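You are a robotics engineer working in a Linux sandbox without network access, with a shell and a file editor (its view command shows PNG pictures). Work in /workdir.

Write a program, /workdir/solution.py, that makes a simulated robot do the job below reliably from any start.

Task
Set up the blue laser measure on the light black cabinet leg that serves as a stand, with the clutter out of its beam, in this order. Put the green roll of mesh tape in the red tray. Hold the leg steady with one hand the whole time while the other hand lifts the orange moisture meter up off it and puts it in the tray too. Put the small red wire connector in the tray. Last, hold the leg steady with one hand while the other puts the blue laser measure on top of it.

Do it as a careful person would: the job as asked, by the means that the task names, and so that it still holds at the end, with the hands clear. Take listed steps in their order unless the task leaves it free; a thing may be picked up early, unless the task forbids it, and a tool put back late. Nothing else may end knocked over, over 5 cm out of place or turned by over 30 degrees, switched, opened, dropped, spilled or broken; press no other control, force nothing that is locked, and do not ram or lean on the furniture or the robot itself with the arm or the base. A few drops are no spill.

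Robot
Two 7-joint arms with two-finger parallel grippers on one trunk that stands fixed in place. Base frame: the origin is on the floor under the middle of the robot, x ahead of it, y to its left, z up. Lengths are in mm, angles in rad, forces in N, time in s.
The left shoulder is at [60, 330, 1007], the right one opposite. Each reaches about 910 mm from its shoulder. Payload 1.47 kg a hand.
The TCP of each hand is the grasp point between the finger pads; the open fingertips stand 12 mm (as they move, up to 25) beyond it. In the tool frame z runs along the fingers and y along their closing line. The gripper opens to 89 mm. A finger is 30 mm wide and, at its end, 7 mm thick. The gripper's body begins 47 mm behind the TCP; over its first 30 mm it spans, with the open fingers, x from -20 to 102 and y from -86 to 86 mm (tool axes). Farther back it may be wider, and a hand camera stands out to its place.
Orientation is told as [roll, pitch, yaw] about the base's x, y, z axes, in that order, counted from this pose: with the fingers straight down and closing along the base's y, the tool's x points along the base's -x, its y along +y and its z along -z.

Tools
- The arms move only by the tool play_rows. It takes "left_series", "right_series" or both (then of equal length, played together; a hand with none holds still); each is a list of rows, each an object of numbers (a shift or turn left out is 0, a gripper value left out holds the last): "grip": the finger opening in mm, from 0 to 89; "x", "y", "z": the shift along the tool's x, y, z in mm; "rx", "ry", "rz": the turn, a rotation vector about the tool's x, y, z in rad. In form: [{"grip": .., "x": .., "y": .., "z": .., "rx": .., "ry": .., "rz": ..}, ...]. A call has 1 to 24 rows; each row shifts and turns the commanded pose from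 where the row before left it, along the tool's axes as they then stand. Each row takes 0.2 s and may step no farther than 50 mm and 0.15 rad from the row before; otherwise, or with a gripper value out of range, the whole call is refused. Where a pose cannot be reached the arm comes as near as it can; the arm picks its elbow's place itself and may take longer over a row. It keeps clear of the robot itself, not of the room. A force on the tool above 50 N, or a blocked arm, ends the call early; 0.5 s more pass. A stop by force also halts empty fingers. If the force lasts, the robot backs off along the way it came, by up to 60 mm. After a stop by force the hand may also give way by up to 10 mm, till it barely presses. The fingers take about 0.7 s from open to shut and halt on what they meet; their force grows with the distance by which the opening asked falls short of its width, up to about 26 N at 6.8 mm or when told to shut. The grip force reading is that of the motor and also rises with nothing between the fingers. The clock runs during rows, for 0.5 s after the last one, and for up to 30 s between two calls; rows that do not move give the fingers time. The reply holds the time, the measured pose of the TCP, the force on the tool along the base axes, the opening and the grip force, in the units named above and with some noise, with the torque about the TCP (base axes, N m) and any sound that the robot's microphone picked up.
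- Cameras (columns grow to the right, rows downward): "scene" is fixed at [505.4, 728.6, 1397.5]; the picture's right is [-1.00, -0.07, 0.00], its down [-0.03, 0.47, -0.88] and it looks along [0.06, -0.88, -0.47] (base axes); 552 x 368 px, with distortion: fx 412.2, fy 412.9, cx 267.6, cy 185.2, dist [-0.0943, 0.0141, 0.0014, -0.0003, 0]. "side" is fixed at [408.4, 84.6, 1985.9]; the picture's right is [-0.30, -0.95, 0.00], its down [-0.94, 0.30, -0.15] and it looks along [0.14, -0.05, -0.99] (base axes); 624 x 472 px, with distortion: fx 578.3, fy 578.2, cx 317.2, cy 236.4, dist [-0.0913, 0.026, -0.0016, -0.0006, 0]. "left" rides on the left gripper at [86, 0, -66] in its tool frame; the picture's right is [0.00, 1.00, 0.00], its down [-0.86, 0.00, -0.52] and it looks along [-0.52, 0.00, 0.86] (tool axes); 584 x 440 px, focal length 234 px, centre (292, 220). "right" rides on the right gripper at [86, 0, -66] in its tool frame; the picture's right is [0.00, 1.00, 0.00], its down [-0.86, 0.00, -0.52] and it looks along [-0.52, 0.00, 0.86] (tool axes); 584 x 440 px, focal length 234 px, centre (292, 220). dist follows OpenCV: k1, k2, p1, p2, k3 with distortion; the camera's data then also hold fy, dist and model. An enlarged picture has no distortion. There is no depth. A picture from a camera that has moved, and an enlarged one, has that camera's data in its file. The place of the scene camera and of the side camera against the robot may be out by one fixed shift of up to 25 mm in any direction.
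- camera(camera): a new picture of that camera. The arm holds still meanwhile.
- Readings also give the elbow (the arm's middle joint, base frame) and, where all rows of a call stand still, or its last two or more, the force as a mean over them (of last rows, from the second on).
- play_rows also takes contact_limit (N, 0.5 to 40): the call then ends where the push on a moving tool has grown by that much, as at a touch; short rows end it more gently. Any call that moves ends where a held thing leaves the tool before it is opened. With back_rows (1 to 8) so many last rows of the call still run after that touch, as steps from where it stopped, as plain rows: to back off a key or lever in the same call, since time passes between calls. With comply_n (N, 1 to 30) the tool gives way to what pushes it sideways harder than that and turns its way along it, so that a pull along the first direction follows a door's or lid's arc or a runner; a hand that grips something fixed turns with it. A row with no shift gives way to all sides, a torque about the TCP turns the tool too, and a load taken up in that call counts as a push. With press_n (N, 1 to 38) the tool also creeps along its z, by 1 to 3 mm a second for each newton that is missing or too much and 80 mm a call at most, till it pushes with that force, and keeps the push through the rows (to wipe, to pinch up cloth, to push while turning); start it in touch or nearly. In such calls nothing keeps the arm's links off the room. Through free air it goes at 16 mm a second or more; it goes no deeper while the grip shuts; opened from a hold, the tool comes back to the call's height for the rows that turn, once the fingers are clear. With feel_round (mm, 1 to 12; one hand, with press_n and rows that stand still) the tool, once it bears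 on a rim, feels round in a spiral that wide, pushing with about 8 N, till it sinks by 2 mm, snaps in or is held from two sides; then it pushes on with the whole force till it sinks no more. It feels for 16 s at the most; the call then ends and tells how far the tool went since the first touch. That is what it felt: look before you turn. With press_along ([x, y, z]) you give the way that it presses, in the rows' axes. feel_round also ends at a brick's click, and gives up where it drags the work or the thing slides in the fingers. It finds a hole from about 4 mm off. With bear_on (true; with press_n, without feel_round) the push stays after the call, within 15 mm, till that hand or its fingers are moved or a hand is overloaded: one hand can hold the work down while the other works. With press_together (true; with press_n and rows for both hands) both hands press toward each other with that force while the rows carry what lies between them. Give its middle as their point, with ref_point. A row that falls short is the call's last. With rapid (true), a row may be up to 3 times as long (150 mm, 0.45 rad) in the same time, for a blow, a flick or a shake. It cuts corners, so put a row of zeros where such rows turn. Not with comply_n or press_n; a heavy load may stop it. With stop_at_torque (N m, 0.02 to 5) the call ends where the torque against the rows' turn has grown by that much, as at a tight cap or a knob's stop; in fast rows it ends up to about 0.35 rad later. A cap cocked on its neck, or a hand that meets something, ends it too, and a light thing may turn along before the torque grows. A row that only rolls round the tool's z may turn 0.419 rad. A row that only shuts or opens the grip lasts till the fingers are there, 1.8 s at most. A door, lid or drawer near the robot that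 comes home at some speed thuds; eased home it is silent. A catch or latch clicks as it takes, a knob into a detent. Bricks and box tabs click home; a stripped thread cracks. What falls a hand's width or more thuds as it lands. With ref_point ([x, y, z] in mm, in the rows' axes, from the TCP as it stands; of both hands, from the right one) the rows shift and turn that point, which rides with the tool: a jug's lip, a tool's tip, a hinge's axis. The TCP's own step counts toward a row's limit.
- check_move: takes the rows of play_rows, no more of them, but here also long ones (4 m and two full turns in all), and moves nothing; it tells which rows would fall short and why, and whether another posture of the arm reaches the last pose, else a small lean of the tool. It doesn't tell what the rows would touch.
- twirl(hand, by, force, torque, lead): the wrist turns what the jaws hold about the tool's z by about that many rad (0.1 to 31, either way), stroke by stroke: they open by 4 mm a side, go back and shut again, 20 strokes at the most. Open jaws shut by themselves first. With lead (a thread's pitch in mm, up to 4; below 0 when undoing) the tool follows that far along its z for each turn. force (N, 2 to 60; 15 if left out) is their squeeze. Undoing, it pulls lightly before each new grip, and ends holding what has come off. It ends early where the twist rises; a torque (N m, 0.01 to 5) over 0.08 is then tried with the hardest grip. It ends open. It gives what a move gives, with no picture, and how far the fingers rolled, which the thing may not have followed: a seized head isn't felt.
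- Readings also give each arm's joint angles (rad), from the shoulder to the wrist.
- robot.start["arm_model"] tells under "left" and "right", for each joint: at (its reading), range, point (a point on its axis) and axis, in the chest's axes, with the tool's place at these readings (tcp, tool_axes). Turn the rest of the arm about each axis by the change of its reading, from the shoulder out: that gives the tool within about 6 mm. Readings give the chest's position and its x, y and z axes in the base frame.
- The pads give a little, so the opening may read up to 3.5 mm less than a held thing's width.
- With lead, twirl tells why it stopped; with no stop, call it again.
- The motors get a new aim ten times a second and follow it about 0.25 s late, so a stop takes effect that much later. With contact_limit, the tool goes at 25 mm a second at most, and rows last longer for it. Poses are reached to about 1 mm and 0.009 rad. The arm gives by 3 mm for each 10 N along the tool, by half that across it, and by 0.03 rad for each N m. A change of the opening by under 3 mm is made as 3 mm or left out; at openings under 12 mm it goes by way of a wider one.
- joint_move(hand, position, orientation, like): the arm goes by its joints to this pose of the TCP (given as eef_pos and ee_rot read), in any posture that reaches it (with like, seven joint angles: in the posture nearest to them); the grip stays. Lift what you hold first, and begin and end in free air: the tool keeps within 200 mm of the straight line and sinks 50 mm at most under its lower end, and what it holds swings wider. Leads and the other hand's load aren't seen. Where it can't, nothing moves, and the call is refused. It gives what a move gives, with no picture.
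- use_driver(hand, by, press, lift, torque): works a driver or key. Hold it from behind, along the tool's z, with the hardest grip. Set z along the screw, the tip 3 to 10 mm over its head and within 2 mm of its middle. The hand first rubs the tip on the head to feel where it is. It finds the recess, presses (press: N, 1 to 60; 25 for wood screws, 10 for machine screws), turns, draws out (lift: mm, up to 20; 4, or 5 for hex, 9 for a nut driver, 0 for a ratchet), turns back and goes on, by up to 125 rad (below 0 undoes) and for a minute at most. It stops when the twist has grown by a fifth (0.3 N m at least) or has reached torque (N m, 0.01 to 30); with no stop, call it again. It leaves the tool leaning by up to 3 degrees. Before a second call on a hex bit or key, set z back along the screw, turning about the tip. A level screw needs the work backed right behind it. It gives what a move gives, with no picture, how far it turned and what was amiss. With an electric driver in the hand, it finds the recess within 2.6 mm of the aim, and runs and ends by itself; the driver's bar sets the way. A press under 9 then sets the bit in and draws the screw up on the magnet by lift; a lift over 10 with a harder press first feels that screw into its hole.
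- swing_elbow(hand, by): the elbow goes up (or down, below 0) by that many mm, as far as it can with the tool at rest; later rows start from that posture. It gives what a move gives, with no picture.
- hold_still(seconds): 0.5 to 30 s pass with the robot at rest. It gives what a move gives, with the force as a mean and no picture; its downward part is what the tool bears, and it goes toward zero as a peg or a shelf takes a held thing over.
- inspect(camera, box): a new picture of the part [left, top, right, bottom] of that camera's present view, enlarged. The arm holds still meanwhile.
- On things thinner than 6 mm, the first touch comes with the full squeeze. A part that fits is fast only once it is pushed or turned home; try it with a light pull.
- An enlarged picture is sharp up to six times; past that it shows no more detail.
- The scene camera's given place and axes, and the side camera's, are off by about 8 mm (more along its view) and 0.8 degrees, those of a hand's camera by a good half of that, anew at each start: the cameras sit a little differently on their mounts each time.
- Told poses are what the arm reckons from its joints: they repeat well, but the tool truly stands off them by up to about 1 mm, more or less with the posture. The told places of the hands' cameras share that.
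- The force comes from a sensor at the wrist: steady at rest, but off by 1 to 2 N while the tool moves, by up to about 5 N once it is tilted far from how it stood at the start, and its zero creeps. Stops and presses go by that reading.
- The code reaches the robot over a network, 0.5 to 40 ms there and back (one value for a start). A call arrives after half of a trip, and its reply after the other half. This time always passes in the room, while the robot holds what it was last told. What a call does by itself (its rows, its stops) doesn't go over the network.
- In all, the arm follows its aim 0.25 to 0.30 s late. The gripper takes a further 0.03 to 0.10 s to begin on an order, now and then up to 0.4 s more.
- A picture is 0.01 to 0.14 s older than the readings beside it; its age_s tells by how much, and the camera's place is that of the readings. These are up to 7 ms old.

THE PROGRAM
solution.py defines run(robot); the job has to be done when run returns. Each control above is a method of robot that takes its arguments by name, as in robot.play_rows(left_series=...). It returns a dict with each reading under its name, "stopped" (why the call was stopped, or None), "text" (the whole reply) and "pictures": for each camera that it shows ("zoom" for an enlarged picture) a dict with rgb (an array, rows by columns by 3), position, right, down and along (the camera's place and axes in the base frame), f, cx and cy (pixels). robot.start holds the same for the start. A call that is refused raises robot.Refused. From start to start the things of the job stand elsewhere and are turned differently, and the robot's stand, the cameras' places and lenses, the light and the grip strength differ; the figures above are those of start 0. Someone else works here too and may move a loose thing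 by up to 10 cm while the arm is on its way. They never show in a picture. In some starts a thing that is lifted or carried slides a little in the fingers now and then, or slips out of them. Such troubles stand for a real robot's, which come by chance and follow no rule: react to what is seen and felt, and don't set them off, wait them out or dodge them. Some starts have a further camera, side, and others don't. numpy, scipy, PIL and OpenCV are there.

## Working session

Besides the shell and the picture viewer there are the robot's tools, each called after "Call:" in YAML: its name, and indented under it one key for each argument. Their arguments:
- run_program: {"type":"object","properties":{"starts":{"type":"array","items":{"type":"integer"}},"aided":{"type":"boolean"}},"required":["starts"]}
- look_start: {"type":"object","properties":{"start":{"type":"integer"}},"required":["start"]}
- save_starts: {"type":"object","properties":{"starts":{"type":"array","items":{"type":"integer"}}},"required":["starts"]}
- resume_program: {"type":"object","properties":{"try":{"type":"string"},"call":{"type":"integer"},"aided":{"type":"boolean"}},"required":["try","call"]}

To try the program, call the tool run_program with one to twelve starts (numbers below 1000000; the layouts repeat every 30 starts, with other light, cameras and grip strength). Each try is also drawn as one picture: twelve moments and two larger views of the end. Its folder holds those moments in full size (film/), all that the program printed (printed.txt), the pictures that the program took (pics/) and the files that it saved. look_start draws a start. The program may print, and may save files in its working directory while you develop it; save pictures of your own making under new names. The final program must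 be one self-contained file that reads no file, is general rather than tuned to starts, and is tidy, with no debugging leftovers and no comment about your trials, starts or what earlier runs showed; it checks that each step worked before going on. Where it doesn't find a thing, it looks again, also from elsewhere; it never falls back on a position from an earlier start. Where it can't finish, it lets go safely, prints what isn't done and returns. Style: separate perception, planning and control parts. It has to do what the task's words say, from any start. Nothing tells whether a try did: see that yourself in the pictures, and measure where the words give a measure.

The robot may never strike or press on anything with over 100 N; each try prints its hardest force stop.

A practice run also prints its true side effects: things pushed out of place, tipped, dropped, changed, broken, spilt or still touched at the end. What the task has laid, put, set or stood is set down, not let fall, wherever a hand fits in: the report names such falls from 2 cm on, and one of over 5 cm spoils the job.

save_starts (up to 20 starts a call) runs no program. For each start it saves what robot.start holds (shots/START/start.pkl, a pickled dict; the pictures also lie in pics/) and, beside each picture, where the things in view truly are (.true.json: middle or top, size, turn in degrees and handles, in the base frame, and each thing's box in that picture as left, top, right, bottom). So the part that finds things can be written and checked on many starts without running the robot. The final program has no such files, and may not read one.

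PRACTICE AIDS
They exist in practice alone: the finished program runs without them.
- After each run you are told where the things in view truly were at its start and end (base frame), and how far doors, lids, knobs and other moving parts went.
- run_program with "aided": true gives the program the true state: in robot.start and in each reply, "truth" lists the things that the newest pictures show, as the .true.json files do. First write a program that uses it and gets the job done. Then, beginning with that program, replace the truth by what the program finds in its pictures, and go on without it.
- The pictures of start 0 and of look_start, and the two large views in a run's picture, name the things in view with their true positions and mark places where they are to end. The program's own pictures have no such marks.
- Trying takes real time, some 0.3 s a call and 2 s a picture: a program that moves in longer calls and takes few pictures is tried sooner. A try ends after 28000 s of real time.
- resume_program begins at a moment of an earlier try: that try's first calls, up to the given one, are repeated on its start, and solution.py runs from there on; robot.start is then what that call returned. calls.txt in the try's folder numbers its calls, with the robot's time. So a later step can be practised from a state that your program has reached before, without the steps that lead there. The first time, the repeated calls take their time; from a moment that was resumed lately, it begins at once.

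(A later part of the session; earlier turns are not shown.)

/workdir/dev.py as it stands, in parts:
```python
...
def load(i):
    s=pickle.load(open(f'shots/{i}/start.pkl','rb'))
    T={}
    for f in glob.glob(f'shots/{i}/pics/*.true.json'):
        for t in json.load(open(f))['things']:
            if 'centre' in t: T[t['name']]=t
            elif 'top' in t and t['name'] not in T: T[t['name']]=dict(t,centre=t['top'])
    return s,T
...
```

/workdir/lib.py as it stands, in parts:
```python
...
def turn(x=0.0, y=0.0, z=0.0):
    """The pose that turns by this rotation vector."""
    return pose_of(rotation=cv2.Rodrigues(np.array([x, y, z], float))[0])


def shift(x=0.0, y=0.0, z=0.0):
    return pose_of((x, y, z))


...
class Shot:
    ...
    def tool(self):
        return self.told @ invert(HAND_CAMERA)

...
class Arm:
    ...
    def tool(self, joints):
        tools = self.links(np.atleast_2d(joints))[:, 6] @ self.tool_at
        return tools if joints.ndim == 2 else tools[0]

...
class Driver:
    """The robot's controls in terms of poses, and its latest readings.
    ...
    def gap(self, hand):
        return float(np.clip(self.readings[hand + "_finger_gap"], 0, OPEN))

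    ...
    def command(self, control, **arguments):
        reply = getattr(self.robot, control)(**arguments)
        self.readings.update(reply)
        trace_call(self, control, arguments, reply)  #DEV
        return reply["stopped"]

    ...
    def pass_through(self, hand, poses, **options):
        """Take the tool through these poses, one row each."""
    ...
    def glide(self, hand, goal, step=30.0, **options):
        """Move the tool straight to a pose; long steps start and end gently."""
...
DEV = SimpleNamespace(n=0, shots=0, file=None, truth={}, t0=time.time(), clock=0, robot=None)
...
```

View /workdir/v/show.png

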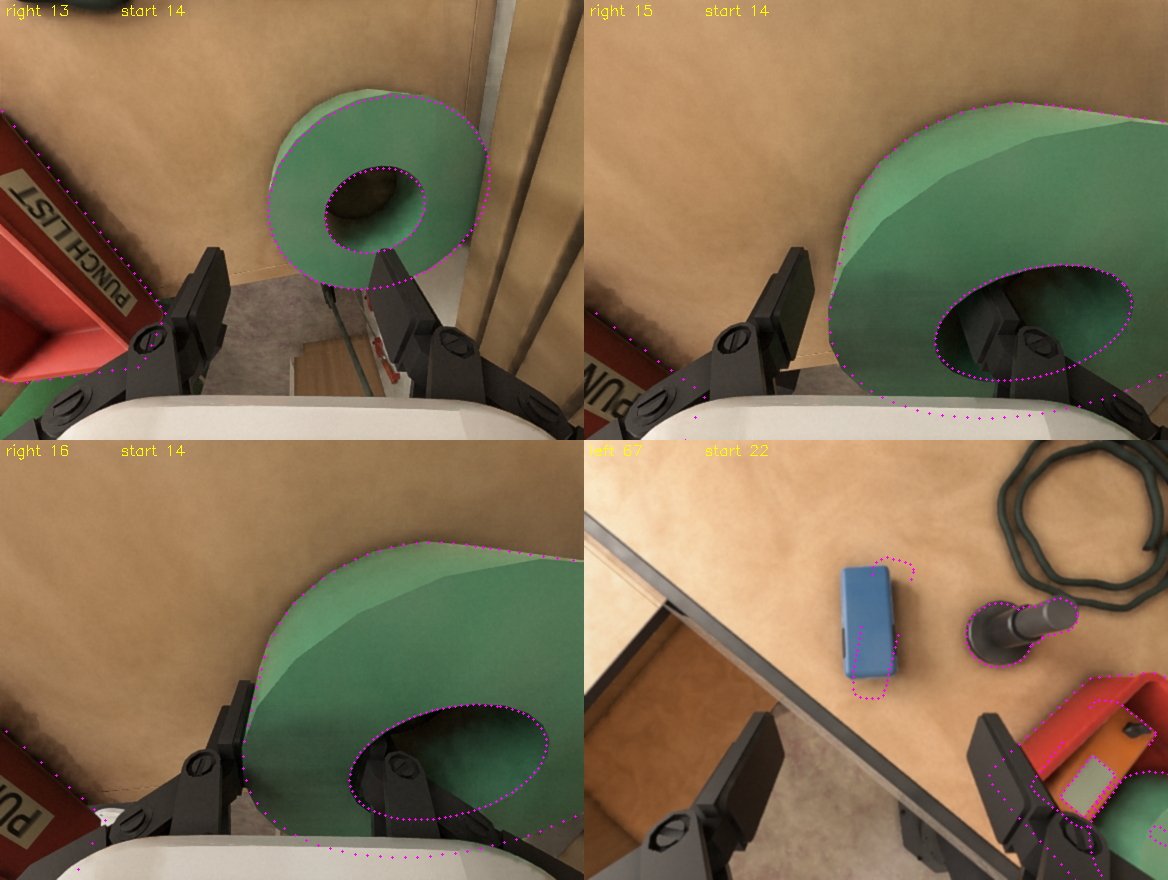

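```bash
cd /workdir && sed -n 47,112p runs/020_start14/trace.txt | grep -v "fit meter\|fit tray\|fit leg\|fit conn\|SETBACK" | cut -c1-175; python - <<'E'
import json,glob
for s in range(30):
    f=glob.glob(f'shots/{s}/pics/*scene*.true.json') or glob.glob(f'shots/{s}/*scene*.true.json')
    if f:
        d=json.load(open(f[0])); d=d['things'] if isinstance(d,dict) else d
        print(s,[t['centre'][2] for t in d if t['name']=='mesh tape'],end='; ')
E
```

```text
 65.1|  23 in hand mesh tape 0.81 0.45 1 [ 0.6 -0.1  1.4] [ 0.8 -0.6  0.2] s16 err [-0.1 -0.1 -0. ]
 65.1|  23 delivery 0.71 short 0 cl 7.25 [ 681.1 -411.8  915. ]
 67.0|  23   > r play_ 6 [ 680.7 -376.7  926.6] F [-3.5 -3.8  0.4] g 45.60  stopped in row 4 (right hand): the force on the tool passed its limit at 66 N (the readings are fro
 67.0|  23 in hand mesh tape 0.81 0.45 1 [1.  0.5 0.2] [-0.1  0.3  0.6] s17 err [-0.4  0.1  0.5]
 67.0|  24 delivery 0.64 short 0 cl 7.33 [ 681.1 -411.8  915. ]
 68.9|  24   > r play_ 6 [ 673.4 -382.5  927.4] F [-5.2 -5.6  2.1] g 45.20  stopped in row 4 (right hand): the force on the tool passed its limit at 72 N (the readings are fro
 68.9|  24 in hand mesh tape 0.81 0.45 1 [0.2 0.4 0.3] [-0.1 -0.2  0.3] s18 err [-0.4  0.2  0.3]
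 68.9|  24 delivery 0.59 short 0 cl 6.98 [ 681.1 -411.8  915. ]
 70.3|  24   > r play_ 5 [ 668.2 -385.8  930.5] F [-1.1 -4.   2.7] g 44.80  stopped in row 4 (right hand): the force on the tool passed its limit at 71 N (the readings are fro
 70.3|  24 in hand mesh tape 0.85 0.45 1 [-1.2 -0.1  0.6] [ 0.6 -0.3  0.5] s19 err [-0.5 -0.  -0.1]
 70.3|  24 delivery 0.61 short 0 cl 5.43 [ 681.1 -411.8  915. ]
 71.8|  24   > r play_ 5 [ 661.9 -388.9  931.4] F [-0.7 -0.7 -1. ] g 42.80  stopped in row 4 (right hand): the force on the tool passed its limit at 60 N (the readings are fro
 71.8|  24 in hand mesh tape 0.86 0.43 1 [-0.9  0.3  2.4] [-2.  -1.  -1.8] s20 err [-0.6 -0.1  0.1]
 71.8|  25 delivery 0.87 short 0 cl 4.65 [ 681.1 -411.8  915. ]
 73.3|  25   > r play_ 4 [ 663.6 -387.4  955.2] F [-0.4 -0.3 -2.4] g 42.80   stops so far: 5, the hardest at 72 N
 75.1|  25   > r play_ 6 [ 671.5 -374.6  952. ] F [-0.5 -0.3 -2.2] g 42.80   stops so far: 5, the hardest at 72 N
 76.8|  25   > r play_ 6 [ 681.8 -360.4  948.7] F [-0.3 -0.6 -2.2] g 42.80   stops so far: 5, the hardest at 72 N
 76.8|  25 in hand mesh tape 0.73 0.43 1 [-0.   0.1 -0. ] [ 0.2 -0.  -0.1] s21 err [-0.6  0.2  0.2]
 77.6|  25   > r play_ 1 [ 681.4 -359.6  948.8] F [-0.1 -0.5 -1.9] g 42.80   stops so far: 5, the hardest at 72 N
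 79.2|  25   > r play_ 5 [ 681.6 -359.9  924.7] F [-0.3 -0.1 -2.2] g 42.80   stops so far: 5, the hardest at 72 N
 80.9|  25   > r play_ 8 [ 681.  -359.9  919.9] F [-0.6 -0.1 -1.4] g 42.80  stopped in row 6 (right hand): the force on the tool changed by as much as was asked; the commanded
 80.9|  25 set down True [-0.5  0.1  1.1]
 83.1|  25   > r play_ 6 [ 681.2 -359.9  920. ] F [-0.5 -0.5 -0.1] g 64.40   stops so far: 5, the hardest at 72 N
 85.4|  25   > r play_ 9 [ 679.1 -360.9  990.3] F [-0.2 -0.4 -0.2] g 64.40   stops so far: 5, the hardest at 72 N
 87.2|  25   > r joint 0 [ 605.3 -401.8 1038.9] F [-0.3 -0.1 -0.1] g 64.40  dq 0.10  stops so far: 5, the hardest at 72 N
 88.2|  25   > r play_ 1 [ 605.7 -401.9 1039.2] F [-0.3  0.   0. ] g 88.40   stops so far: 5, the hardest at 72 N
 88.2|  25       spot tape r22 [ 679.8 -411.4  915. ] 0 up 1 sup 0.91 view 1.00 moved 1.40 err [-1.2 -0.4  0. ]
 88.2|  25       fit tape r22 [ 679.8 -411.4  915. ] 0 up 1 sup 0.91 view 1.00 moved 0.00 err [-1.2 -0.4  0. ]
 90.2|  25   > r joint 0 [ 221.6 -533.3 1056.5] F [-0.3 -0.2  0.3] g 88.40  dq 0.03  stops so far: 5, the hardest at 72 N
 90.2|  25       fit measure s23,s24 [691.2 204.1 905. ] -49 up 1 sup 0.80 view 1.00 moved 0.06 err [-0.8  0.1 -0. ]
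 90.2|  25       fit tape s23,s24 [ 678.6 -410.8  915. ] 0 up 1 sup 0.76 view 1.00 moved 1.31 err [-2.4  0.2  0. ]
 90.2|  26 PLAN 2 r 2.0(g0.7 t12 x53 o28|d1.4 sh0 cl2) None
 92.5|  26   > r play_ 1 [ 221.7 -533.3 1056.6] F [-0.3 -0.2  0.1] g 73.60   stops so far: 5, the hardest at 72 N
 94.0|  26   > r joint 0 [ 449.1 -444.5 1095.8] F [-0.4 -0.3 -0.2] g 73.60  dq 0.01  stops so far: 5, the hardest at 72 N
 95.7|  26   > r joint 0 [ 674.9 -356.3 1012.9] F [-0.5 -0.3 -0.2] g 73.60  dq 0.01  stops so far: 5, the hardest at 72 N
 95.7|  26       fit tape r25 [ 680.1 -411.3  915. ] 0 up 1 sup 0.93 view 0.89 moved 0.35 err [-0.9 -0.3  0. ]
 98.1|  26   > r play_ 6 [ 684.6 -359.   970.7] F [-0.4 -0.3 -0.2] g 73.60   stops so far: 5, the hardest at 72 N
 98.1|  26       fit tape r26 [ 679.8 -411.2  915. ] 0 up 1 sup 0.92 view 0.83 moved 0.38 err [-1.2 -0.2  0. ]
100.5|  26   > r play_ 6 [ 691.9 -361.2  925.5] F [-0.3 -0.3  0. ] g 73.60   stops so far: 5, the hardest at 72 N
100.5|  26       fit tape r27 [ 679.9 -411.   915. ] 0 up 1 sup 0.89 view 0.54 moved 0.21 err [-1.1 -0.   0. ]
103.7|  27   > r play_ 9 [ 692.6 -361.4  925.9] F [ 0.3 -0.4 -0.2] g 45.60   stops so far: 5, the hardest at 72 N
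103.7|  27 gripped mesh tape 45.60 46
104.9|  27   > r play_ 3 [ 691.9 -361.   937.4] F [-0.5 -0.2 -2.3] g 45.60   stops so far: 5, the hardest at 72 N
104.9|  27 in hand mesh tape 0.81 0.45 1 [0.4 0.2 0.5] [-0.1 -0.4  1.1] s28 err [-1.  -0.8  0.6]
104.9|  27 delivery 0.44 short 0 cl 9.11 [ 458.9 -195.7  919. ]
106.8|  27   > r play_ 6 [ 692.5 -361.2 1008.5] F [-0.4 -0.1 -2.5] g 45.60   stops so far: 5, the hardest at 72 N
109.2|  27   > r play_ 9 [ 581.1 -252.3 1006.9] F [-0.6 -0.2 -2.4] g 45.60   stops so far: 5, the hardest at 72 N
111.5|  27   > r play_ 9 [ 470.8 -145.4 1007.9] F [-0.4 -0.1 -2. ] g 45.60   stops so far: 5, the hardest at 72 N
111.5|  27 in hand mesh tape 0.81 0.45 1 [ 0.   0.1 -0. ] [-0.2 -0.1  1.5] s29 err [-0.5 -0.3  0.1]
112.3|  27   > r play_ 1 [ 470.3 -145.7 1007.5] F [-0.6 -0.2 -2.2] g 45.60   stops so far: 5, the hardest at 72 N
116.1|  27   > r play_ 15 [ 469.2 -145.8  935.3] F [ 0.  -0.2 -2.2] g 45.60   stops so far: 5, the hardest at 72 N
117.8|  27   > r play_ 8 [ 469.  -145.7  930.2] F [-0.5 -0.4 -2.2] g 45.60  stopped in row 6 (right hand): the force on the tool changed by as much as was asked; the commanded
0 [915.0]; 1 [915.0]; 2 [915.0]; 3 [915.0]; 4 [915.0]; 5 [915.0]; 6 [915.0]; 7 [915.0]; 8 [915.0]; 9 [915.0]; 10 [915.0]; 11 [915.0]; 12 [915.0]; 13 [915.0]; 14 [916.0]; 15 [915.0]; 16 [915.0]; 17 [915.0]; 18 [915.0]; 19 [915.0]; 20 [915.0]; 21 [915.0]; 22 [915.0]; 23 [915.0]; 24 [915.0]; 25 [915.0]; 26 [915.0]; 27 [915.0]; 28 [915.0]; 29 [915.0]; 
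```

```bash
cd /workdir && cat build.py; cat x_drag.py | head -40; grep -n "6[0-5]\.[0-9] s" runs/020_start14/calls.txt; python - <<'E'
import cv2,pickle
d=pickle.load(open('runs/020_start14/s013.pkl','rb'))
im=d['picture']['rgb'][40:340,380:584]
d2=pickle.load(open('runs/020_start14/s014.pkl','rb'))
im2=d2['picture']['rgb'][40:340,380:584]
import numpy as np
cv2.imwrite('v/a.png',cv2.resize(np.hstack([im,im2]),None,fx=2.5,fy=2.5,interpolation=cv2.INTER_CUBIC)[...,::-1])
E
```

```text
import sys,glob
dev='final' not in sys.argv
src=''.join(open(f).read() for f in sorted(glob.glob('/workdir/src/[a-h]_*.py')))
if dev:
    src+=open('/workdir/src/dev_hooks.py').read()
    for a in sys.argv[1:]:
        if a.endswith('.py'): src+='\n\n'+open(a).read()
else: src=''.join(l for l in src.splitlines(True) if '#DEV' not in l)
open('/workdir/'+('lib.py' if 'lib' in sys.argv else 'solution.py'),'w').write(src)
compile(src,'solution','exec')
def run(robot):
    start_trace(robot)
    job = Job(robot); job.survey(); room = job.room; d = job.driver
    hand = 'left'; arm = room.arms[hand]; thing = LASER
    gap = 0
    def truth():
        job.sight(thing, [job.shoot(hand)])
    d.grip(hand, gap)
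    for force in (4, 9):
        pose = room.poses[thing]
        point = carry(pose, np.array([[18., 0, 15]]))[0]
        radial = heading(point - arm.shoulder)
        opts = []
        for tilt in np.radians([35, 45, 52, 58, 64, 68]):
            for side in np.radians([0, -10, 10]):
                tool = aimed(point, radial + side, tilt) @ shift(15, 0, -fingertip(gap) + 1)
                up = shift(z=25) @ tool
                q, c = postures(room, hand, np.array([tool, up]), gap)
                if np.isfinite(c).all(): opts.append((c.sum() + tilt + abs(side), tilt, tool, q[1]))
        _, tilt, tool, q = min(opts, key=lambda o: o[0]); note('tilt', np.degrees(tilt))
        note('travel', job.travel(hand, q)); truth()
        d.glide(hand, shift(z=8) @ tool, step=5, contact_limit=3)
        d.glide(hand, shift(z=-8) @ tool, step=1.5, contact_limit=force)
        d.command('hold_still', seconds=0.5)
        note('touch', (d.tool(hand) - tool)[:3, 3])
        way = -np.array([np.cos(radial), np.sin(radial), 0])
        for k in range(2):
            t = d.tool(hand); R = t[:3, :3]; st = (way * 4) @ R
            d.command('play_rows', left_series=[dict(x=st[0], y=st[1], z=st[2])] * 6, press_n=force, press_along=(-UP @ R).tolist())
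            truth()
        d.glide(hand, shift(z=30) @ d.tool(hand), step=8); truth()
31:31 62.7 s play_rows
32:32 63.5 s play_rows
33:33 65.1 s play_rows
34:34 65.1 s camera
102:102 161.3 s play_rows
103:103 162.4 s play_rows
104:104 162.5 s camera
105:105 165.3 s play_rows
159:159 262.2 s play_rows
160:160 263.2 s play_rows
161:161 265.7 s joint_move
162:162 265.7 s camera
```

View /workdir/v/a.png

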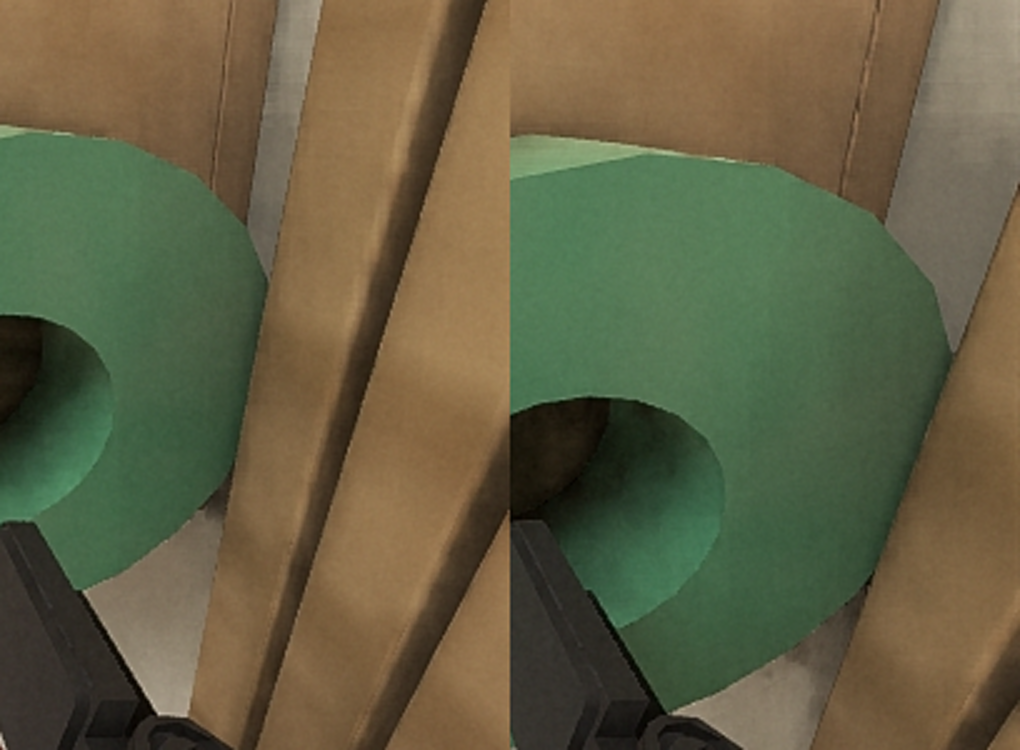

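```bash
cd /workdir && cat > x_wedge.py <<'E'
def run(robot):
    DEV.file = open('trace.txt', 'w')
    d = Driver(robot); hand = 'right'
    front = np.array([-0.707, 0.707, 0]); along = np.array([-0.707, -0.707, 0])
    def show(tag):
        d.command('hold_still', seconds=0.5)
        r = robot.camera(camera='right')
        tr = r['truth']; tr = tr['things'] if isinstance(tr, dict) else tr
        t = [x for x in tr if x['name'] == 'mesh tape'][0]
        print(tag, d.tool(hand)[:3, 3], 'F', d.readings['right_wrist_force'], 'T', d.readings['right_ft_torque'], 'tape', t['centre'], t.get('yaw'), t.get('tilt'))
    show('start')
    for k in range(4):
        print(d.glide(hand, shift(*(8 * front)) @ d.tool(hand), step=1.0, contact_limit=20))
        show('pull')
    pinch = np.array([724, -411, 915.]) - 70 * front
    for a in (0.12, -0.24, 0.24, -0.24):
        t = d.tool(hand)
        print(d.glide(hand, shift(*(pinch + 4 * front)) @ turn(z=a) @ shift(*-pinch) @ t, step=3, contact_limit=25))
        show('rock')
E
python build.py x_wedge.py
```

```text
(no output)
```

Call:
resume_program:
  try: "020_start14"
  call: 31
  aided: true

```text
start 14: the program ran to its end; ended at 95 s after 26 calls; force stops 0; side effects: mesh roll is still touched; picture: runs/021_start14/film.png
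truly, at the start (base frame, mm): mesh tape middle [724.0, -411.0, 916.0], turned 48.0 degrees; punch list tray top [489.0, -160.0, 894.0], turned 45.0 degrees; cabinet leg middle [663.0, 45.0, 940.0], turned -135.0 degrees; moisture meter middle [657.0, 39.0, 1004.0], turned -135.0 degrees; wire connector middle [623.0, -57.0, 903.0], turned 176.0 degrees; laser measure middle [692.0, 204.0, 905.0], turned -48.0 degrees; moisture meter power switch middle [698.0, 80.0, 1025.0], turned to -0.0 degrees (shut 0.0, open 50.0); laser measure power switch middle [659.0, 240.0, 927.0], turned to 0.0 degrees (shut 0.0, open 50.0); laser measure measure key middle [681.0, 216.0, 924.0], slid to -0.0 (shut 0.0, open 4.0)
truly, at the end (base frame, mm): mesh tape middle [731.0, -406.0, 916.0], turned 41.0 degrees; punch list tray top [489.0, -160.0, 894.0], turned 45.0 degrees; cabinet leg middle [663.0, 45.0, 940.0], turned -135.0 degrees; moisture meter middle [657.0, 39.0, 1004.0], turned -135.0 degrees; wire connector middle [623.0, -57.0, 903.0], turned 176.0 degrees; laser measure middle [692.0, 204.0, 905.0], turned -48.0 degrees; green cord middle [846.0, -147.0, 894.0]; punch list tray middle [489.0, -160.0, 920.0], turned 45.0 degrees; moisture meter power switch middle [698.0, 80.0, 1025.0], turned to -0.0 degrees (shut 0.0, open 50.0)
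truly, parts that move: moisture meter power switch turns from 0 (shut) to 50 (open) degrees: -0 at the start, -0 to -0 on the way, -0 at the end; laser measure power switch turns from 0 (shut) to 50 (open) degrees: 0 at the start, 0 to 0 on the way, 0 at the end; laser measure measure key slides from 0 (shut) to 4 (open) mm: -0 at the start, -0 to -0 on the way, -0 at the end
start [ 697.4 -366.3  924.4] F [0.4, -0.7, 1.6] T [0.21, 0.06, 0.01] tape [724.0, -411.0, 916.0] 48.0 1
stopped in row 8 (right hand): the force on the tool changed by as much as was asked; the commanded pose now lies on the row's line, as far along as the tool got
pull [ 696.7 -366.3  924.4] F [-1.5, -2.6, 2.4] T [0.29, -0.03, 0.16] tape [724.0, -411.0, 916.0] 48.0 1
stopped in row 8 (right hand): the force on the tool changed by as much as was asked; the commanded pose now lies on the row's line, as far along as the tool got
pull [ 696.5 -366.3  924.3] F [-1.4, -2.8, 2.6] T [0.28, -0.04, 0.15] tape [724.0, -411.0, 916.0] 48.0 1
stopped in row 8 (right hand): the force on the tool changed by as much as was asked; the commanded pose now lies on the row's line, as far along as the tool got
pull [ 696.3 -366.3  924.3] F [-0.9, -3.1, 2.4] T [0.33, 0.02, 0.22] tape [723.0, -411.0, 916.0] 48.0 1
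stopped in row 8 (right hand): the force on the tool changed by as much as was asked; the commanded pose now lies on the row's line, as far along as the tool got
pull [ 696.2 -366.2  924.3] F [-0.8, -3.0, 2.4] T [0.34, 0.01, 0.22] tape [723.0, -411.0, 916.0] 48.0 1
None
rock [ 686.4 -372.1  924.5] F [9.9, -2.5, -0.2] T [0.33, 0.0, -0.07] tape [718.0, -414.0, 916.0] 53.0 1
None
rock [ 701.6 -363.7  923.7] F [-2.4, -14.5, 1.9] T [0.3, 0.16, 0.36] tape [725.0, -410.0, 916.0] 47.0 1
stopped in row 12 (right hand): the force on the tool changed by as much as was asked; the commanded pose now lies on the row's line, as far along as the tool got
rock [ 693.9 -366.7  924.6] F [1.1, -3.2, 0.2] T [0.06, 0.21, 0.21] tape [721.0, -412.0, 916.0] 50.0 2
None
rock [ 714.4 -357.7  924.1] F [-2.6, -12.9, 0.4] T [0.4, 0.13, 0.27] tape [731.0, -406.0, 916.0] 41.0 1
```

```bash
cd /workdir && cat > x_wedge.py <<'E'
def run(robot):
    DEV.file = open('trace.txt', 'w')
    d = Driver(robot); hand = 'right'
    front = np.array([-0.707, 0.707, 0]); along = np.array([-0.707, -0.707, 0])
    def show(tag):
        r = robot.camera(camera='right')
        tr = r['truth']; tr = tr['things'] if isinstance(tr, dict) else tr
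        t = [x for x in tr if x['name'] == 'mesh tape'][0]
        print(tag, d.readings['clock'], d.tool(hand)[:3, 3], 'F', d.readings['right_wrist_force'], 'g', d.gap(hand), 'tape', t['centre'], 'out %.1f' % ((np.array(t['centre']) - [724, -411, 916]) @ front), t.get('yaw'), t.get('tilt'))
    show('start')
    t = d.tool(hand)
    print(d.pass_through(hand, [t] * 10, press_n=25, press_along=(front @ t[:3, :3]).tolist()))
    show('pull')
    for force in (25, 25, 35, 35):
        t = d.tool(hand)
        pinch = t[:3, 3] - 125 * front
        poses = [shift(*pinch) @ turn(z=a) @ shift(*-pinch) @ t for a in 0.12 * np.sin(np.arange(1, 25) * np.pi / 6)]
        print(d.pass_through(hand, poses, press_n=force, press_along=(front @ t[:3, :3]).tolist()))
        show('rock')
        if (d.tool(hand)[:3, 3] - [697, -366, 924]) @ front > 25: break
E
python build.py x_wedge.py
```

```text
(no output)
```

Call:
resume_program:
  try: "020_start14"
  call: 31
  aided: true

```text
start 14: the program ran to its end; ended at 82 s after 9 calls; force stops 0; side effects: mesh roll is still touched; picture: runs/022_start14/film.png
truly, at the start (base frame, mm): mesh tape middle [724.0, -411.0, 916.0], turned 48.0 degrees; punch list tray top [489.0, -160.0, 894.0], turned 45.0 degrees; cabinet leg middle [663.0, 45.0, 940.0], turned -135.0 degrees; moisture meter middle [657.0, 39.0, 1004.0], turned -135.0 degrees; wire connector middle [623.0, -57.0, 903.0], turned 176.0 degrees; laser measure middle [692.0, 204.0, 905.0], turned -48.0 degrees; moisture meter power switch middle [698.0, 80.0, 1025.0], turned to -0.0 degrees (shut 0.0, open 50.0); laser measure power switch middle [659.0, 240.0, 927.0], turned to 0.0 degrees (shut 0.0, open 50.0); laser measure measure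 key middle [681.0, 216.0, 924.0], slid to -0.0 (shut 0.0, open 4.0)
truly, at the end (base frame, mm): mesh tape middle [704.0, -388.0, 916.0], turned 63.0 degrees; punch list tray top [489.0, -160.0, 894.0], turned 45.0 degrees; cabinet leg middle [663.0, 45.0, 940.0], turned -135.0 degrees; moisture meter middle [657.0, 39.0, 1004.0], turned -135.0 degrees; wire connector middle [623.0, -57.0, 903.0], turned 176.0 degrees; laser measure middle [692.0, 204.0, 905.0], turned -48.0 degrees; green cord middle [846.0, -147.0, 894.0]; punch list tray middle [489.0, -160.0, 920.0], turned 45.0 degrees; moisture meter power switch middle [698.0, 80.0, 1025.0], turned to -0.0 degrees (shut 0.0, open 50.0)
truly, parts that move: moisture meter power switch turns from 0 (shut) to 50 (open) degrees: -0 at the start, -0 to -0 on the way, -0 at the end; laser measure power switch turns from 0 (shut) to 50 (open) degrees: 0 at the start, 0 to 0 on the way, 0 at the end; laser measure measure key slides from 0 (shut) to 4 (open) mm: -0 at the start, -0 to -0 on the way, -0 at the end
start 62.7 [ 697.4 -366.3  924.2] F [-0.3, -0.5, 1.5] g 44.8 tape [724.0, -411.0, 916.0] out 0.0 48.0 1
None
pull 65.3 [ 694.9 -367.   924.5] F [21.1, -12.2, -0.3] g 44.8 tape [722.0, -412.0, 916.0] out 0.7 49.0 1
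None
rock 70.7 [ 692.8 -367.5  924.3] F [26.7, -19.8, 0.1] g 44.4 tape [718.0, -413.0, 916.0] out 2.8 52.0 1
None
rock 76.1 [ 691.  -368.8  924.3] F [19.6, -20.3, -0.4] g 43.6 tape [713.0, -416.0, 917.0] out 4.2 57.0 2
None
rock 82.0 [ 678.7 -344.5  921.9] F [-0.4, -0.3, -0.1] g 41.6 tape [704.0, -389.0, 916.0] out 29.7 63.0 0
```

```bash
cd /workdir && cat ed.py; cat t4.py; cat par.sh; grep -n "PLAN\|SETBACK\|STOP" runs/020_start18/trace.txt | cut -c1-150
```

```text
class F:
    def __init__(s,p): s.p='/workdir/src/'+p; s.s=open(s.p).read()
    def sub(s,a,b):
        assert a in s.s, a[:70]
        s.s=s.s.replace(a,b); return s
    def rep(s,a,b,new):
        i=s.s.index(a); j=s.s.index(b,i) if b else len(s.s)
        s.s=s.s[:i]+new+s.s[j:]; return s
    def add(s,t): s.s+=t; return s
    def save(s): open(s.p,'w').write(s.s)
from t1 import *
exec(open('src/c_arm.py').read()); exec(open('src/d_plan.py').read())
import sys,os
if os.path.exists('src/d_plan2.py'): exec(open('src/d_plan2.py').read())
BEN=pickle.load(open('bench.pkl','rb'))
def mkroom(i):
    s,T=load(i); chest=pose_of(s['chest position'],np.array(s['chest axes']).T)
    room=Room({h:Arm(s['arm_model'][h],chest) for h in HANDS})
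    room.poses={k:tpose(T,k) for k in NAMES}; room.poses[TRAY][2,3]=920
    r=invert(room.poses[LEG])@BEN[i]; room.bench=room.poses[LEG]@shift(370,r[1,3],-50)
    for h in HANDS: room.stances[h]=(home_joints(room.arms[h],h),89)
    return s,room.lowered(float(os.environ.get('HR',8)))
def desc(p):
    if not p: return '-'
    if hasattr(p,'touch'): return 'drag %s t%.0f %s %.1f'%(p.touch.hand[0],np.degrees(np.arccos(-p.touch.tool[2,2])),p.slide[:2,3],p.cost)
    g=p.grasp;d=p.delivery
    return '%s %.1f(g%.1f t%.0f x%.0f o%d|d%.1f sh%d cl%.0f)'%(g.hand[0],p.cost,g.cost,np.degrees(np.arccos(-g.tool[2,2])),length(g.held[:3,3]),g.opening-g.width,d.cost,d.short,d.carry.clearance)+(' H%.1f s%.0f sp%.0f'%(p.hold.cost,np.degrees(np.arcsin(-p.hold.tool[2,2])),p.spare) if p.hold else '')
I=np.eye(4)
def best(f,room,k,T): return cheapest(f(Workspace(room,h),k,T) for h in HANDS)
def full(f,room,k,T,limit=4.5):
    step=lambda r:best(f,r,k,T); p=step(room); out=desc(p)
    for n in range(2):
        if p and p.cost<limit or k is METER: break
        r=plan_relocation(room,k,HANDS,step)
        if not r or (p and r.cost>p.cost+2): break
        room=room.imagined({k:r.target}); p=r.then; out+=' => '+desc(r)+' to %s => '%(invert(room.bench)@r.target)[:2,3]+desc(p)
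    return out
if __name__=='__main__':
  for i in (map(int,sys.argv[2:]) if sys.argv[2:] else range(30)):
    s,room=mkroom(i); t0=time.time(); line=f'{i:2d}'; tray=room.poses[TRAY]
    sg=np.sign(tray[:3,0]@room.bench[:3,1])
    for e in (-1,1):
        if 'T' in sys.argv[1]: line+=' T%+d '%e+full(plan_alone,room,TAPE,tray_targets(room,TAPE,I,(e*sg,)),6)
        r2=room.imagined({TAPE:tray@shift(45*e*sg,0,-1)})
        if 'M' in sys.argv[1]: line+=' M%+d '%e+desc(best(plan_steadied,r2,METER,tray_targets(r2,METER,I)))
        r2=r2.imagined({METER:tray@shift(-79*e*sg,0,-12)@turn(z=np.pi/2)})
        if 'C' in sys.argv[1]: line+=' C%+d '%e+desc(best(plan_alone,r2,CONNECTOR,tray_targets(r2,CONNECTOR,I)))
    r2=r2.imagined({CONNECTOR:None})
    if 'L' in sys.argv[1]: line+=' L '+full(plan_steadied,r2,LASER,leg_targets(r2,LASER,I))
    print(line,'%.0fs'%(time.time()-t0),flush=True)
export OMP_NUM_THREADS=1
(python "$@" $(seq 0 2 29) > v/o1.txt 2>&1 & python "$@" $(seq 1 2 29) > v/o2.txt 2>&1; wait); sort -s -n -k1,1 v/o1.txt v/o2.txt
28: 26.3|  76 PLAN 1 l 2.4(g0.6 t12 x53 o28|d1.5 sh0 cl2) None
72:120.6|  85 PLAN 2 r 5.4(g1.8 t60 x51 o28|d2.8 sh0 cl6) hold 0.7 spare 51 slope 11
147:186.2|  88 PLAN 3 l 5.6(g1.1 t15 x22 o20|d4.5 sh14 cl3) None
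148:186.2|  91 PLAN 4 l 7.2(g0.9 t0 x19 o20|d0.3 sh0 cl7) None
194:224.2|  93 PLAN 5 l 4.8(g0.7 t15 x22 o28|d4.1 sh14 cl3) None
239:259.8|  96 PLAN 6 none
240:259.8| 101 PLAN 7 drag left [ 0. 30.] 21.63
262:287.8| 103 PLAN 8 none
263:287.8| 108 PLAN 9 drag left [-30.   0.] 21.56
285:313.9| 110 PLAN 10 none
286:313.9| 114 PLAN 11 drag left [  0. -30.] 21.66
309:339.1| 116 PLAN 12 none
310:339.1| 122 PLAN 13 drag left [ -60. -270.] 21.30
336:373.8| 124 PLAN 14 none
337:373.8| 130 PLAN 15 drag left [ 0. 30.] 21.37
371:400.7| 133 PLAN 16 none
372:400.7| 139 PLAN 17 drag left [  0. -30.] 21.30
405:428.6| 141 PLAN 18 none
406:428.6| 147 PLAN 19 drag left [ 0. 30.] 21.35
440:456.3| 150 PLAN 20 none
441:456.3| 156 PLAN 21 drag left [  0. -30.] 21.31
473:483.5| 158 PLAN 22 none
474:483.5| 164 PLAN 23 drag left [ 0. 30.] 21.30
508:510.5| 166 PLAN 24 none
509:510.5| 173 PLAN 25 drag left [  0. -30.] 21.31
541:539.2| 175 PLAN 26 none
542:539.2| 181 PLAN 27 drag left [ 0. 30.] 21.40
570:565.0| 182 STOP it went wrong too often
```

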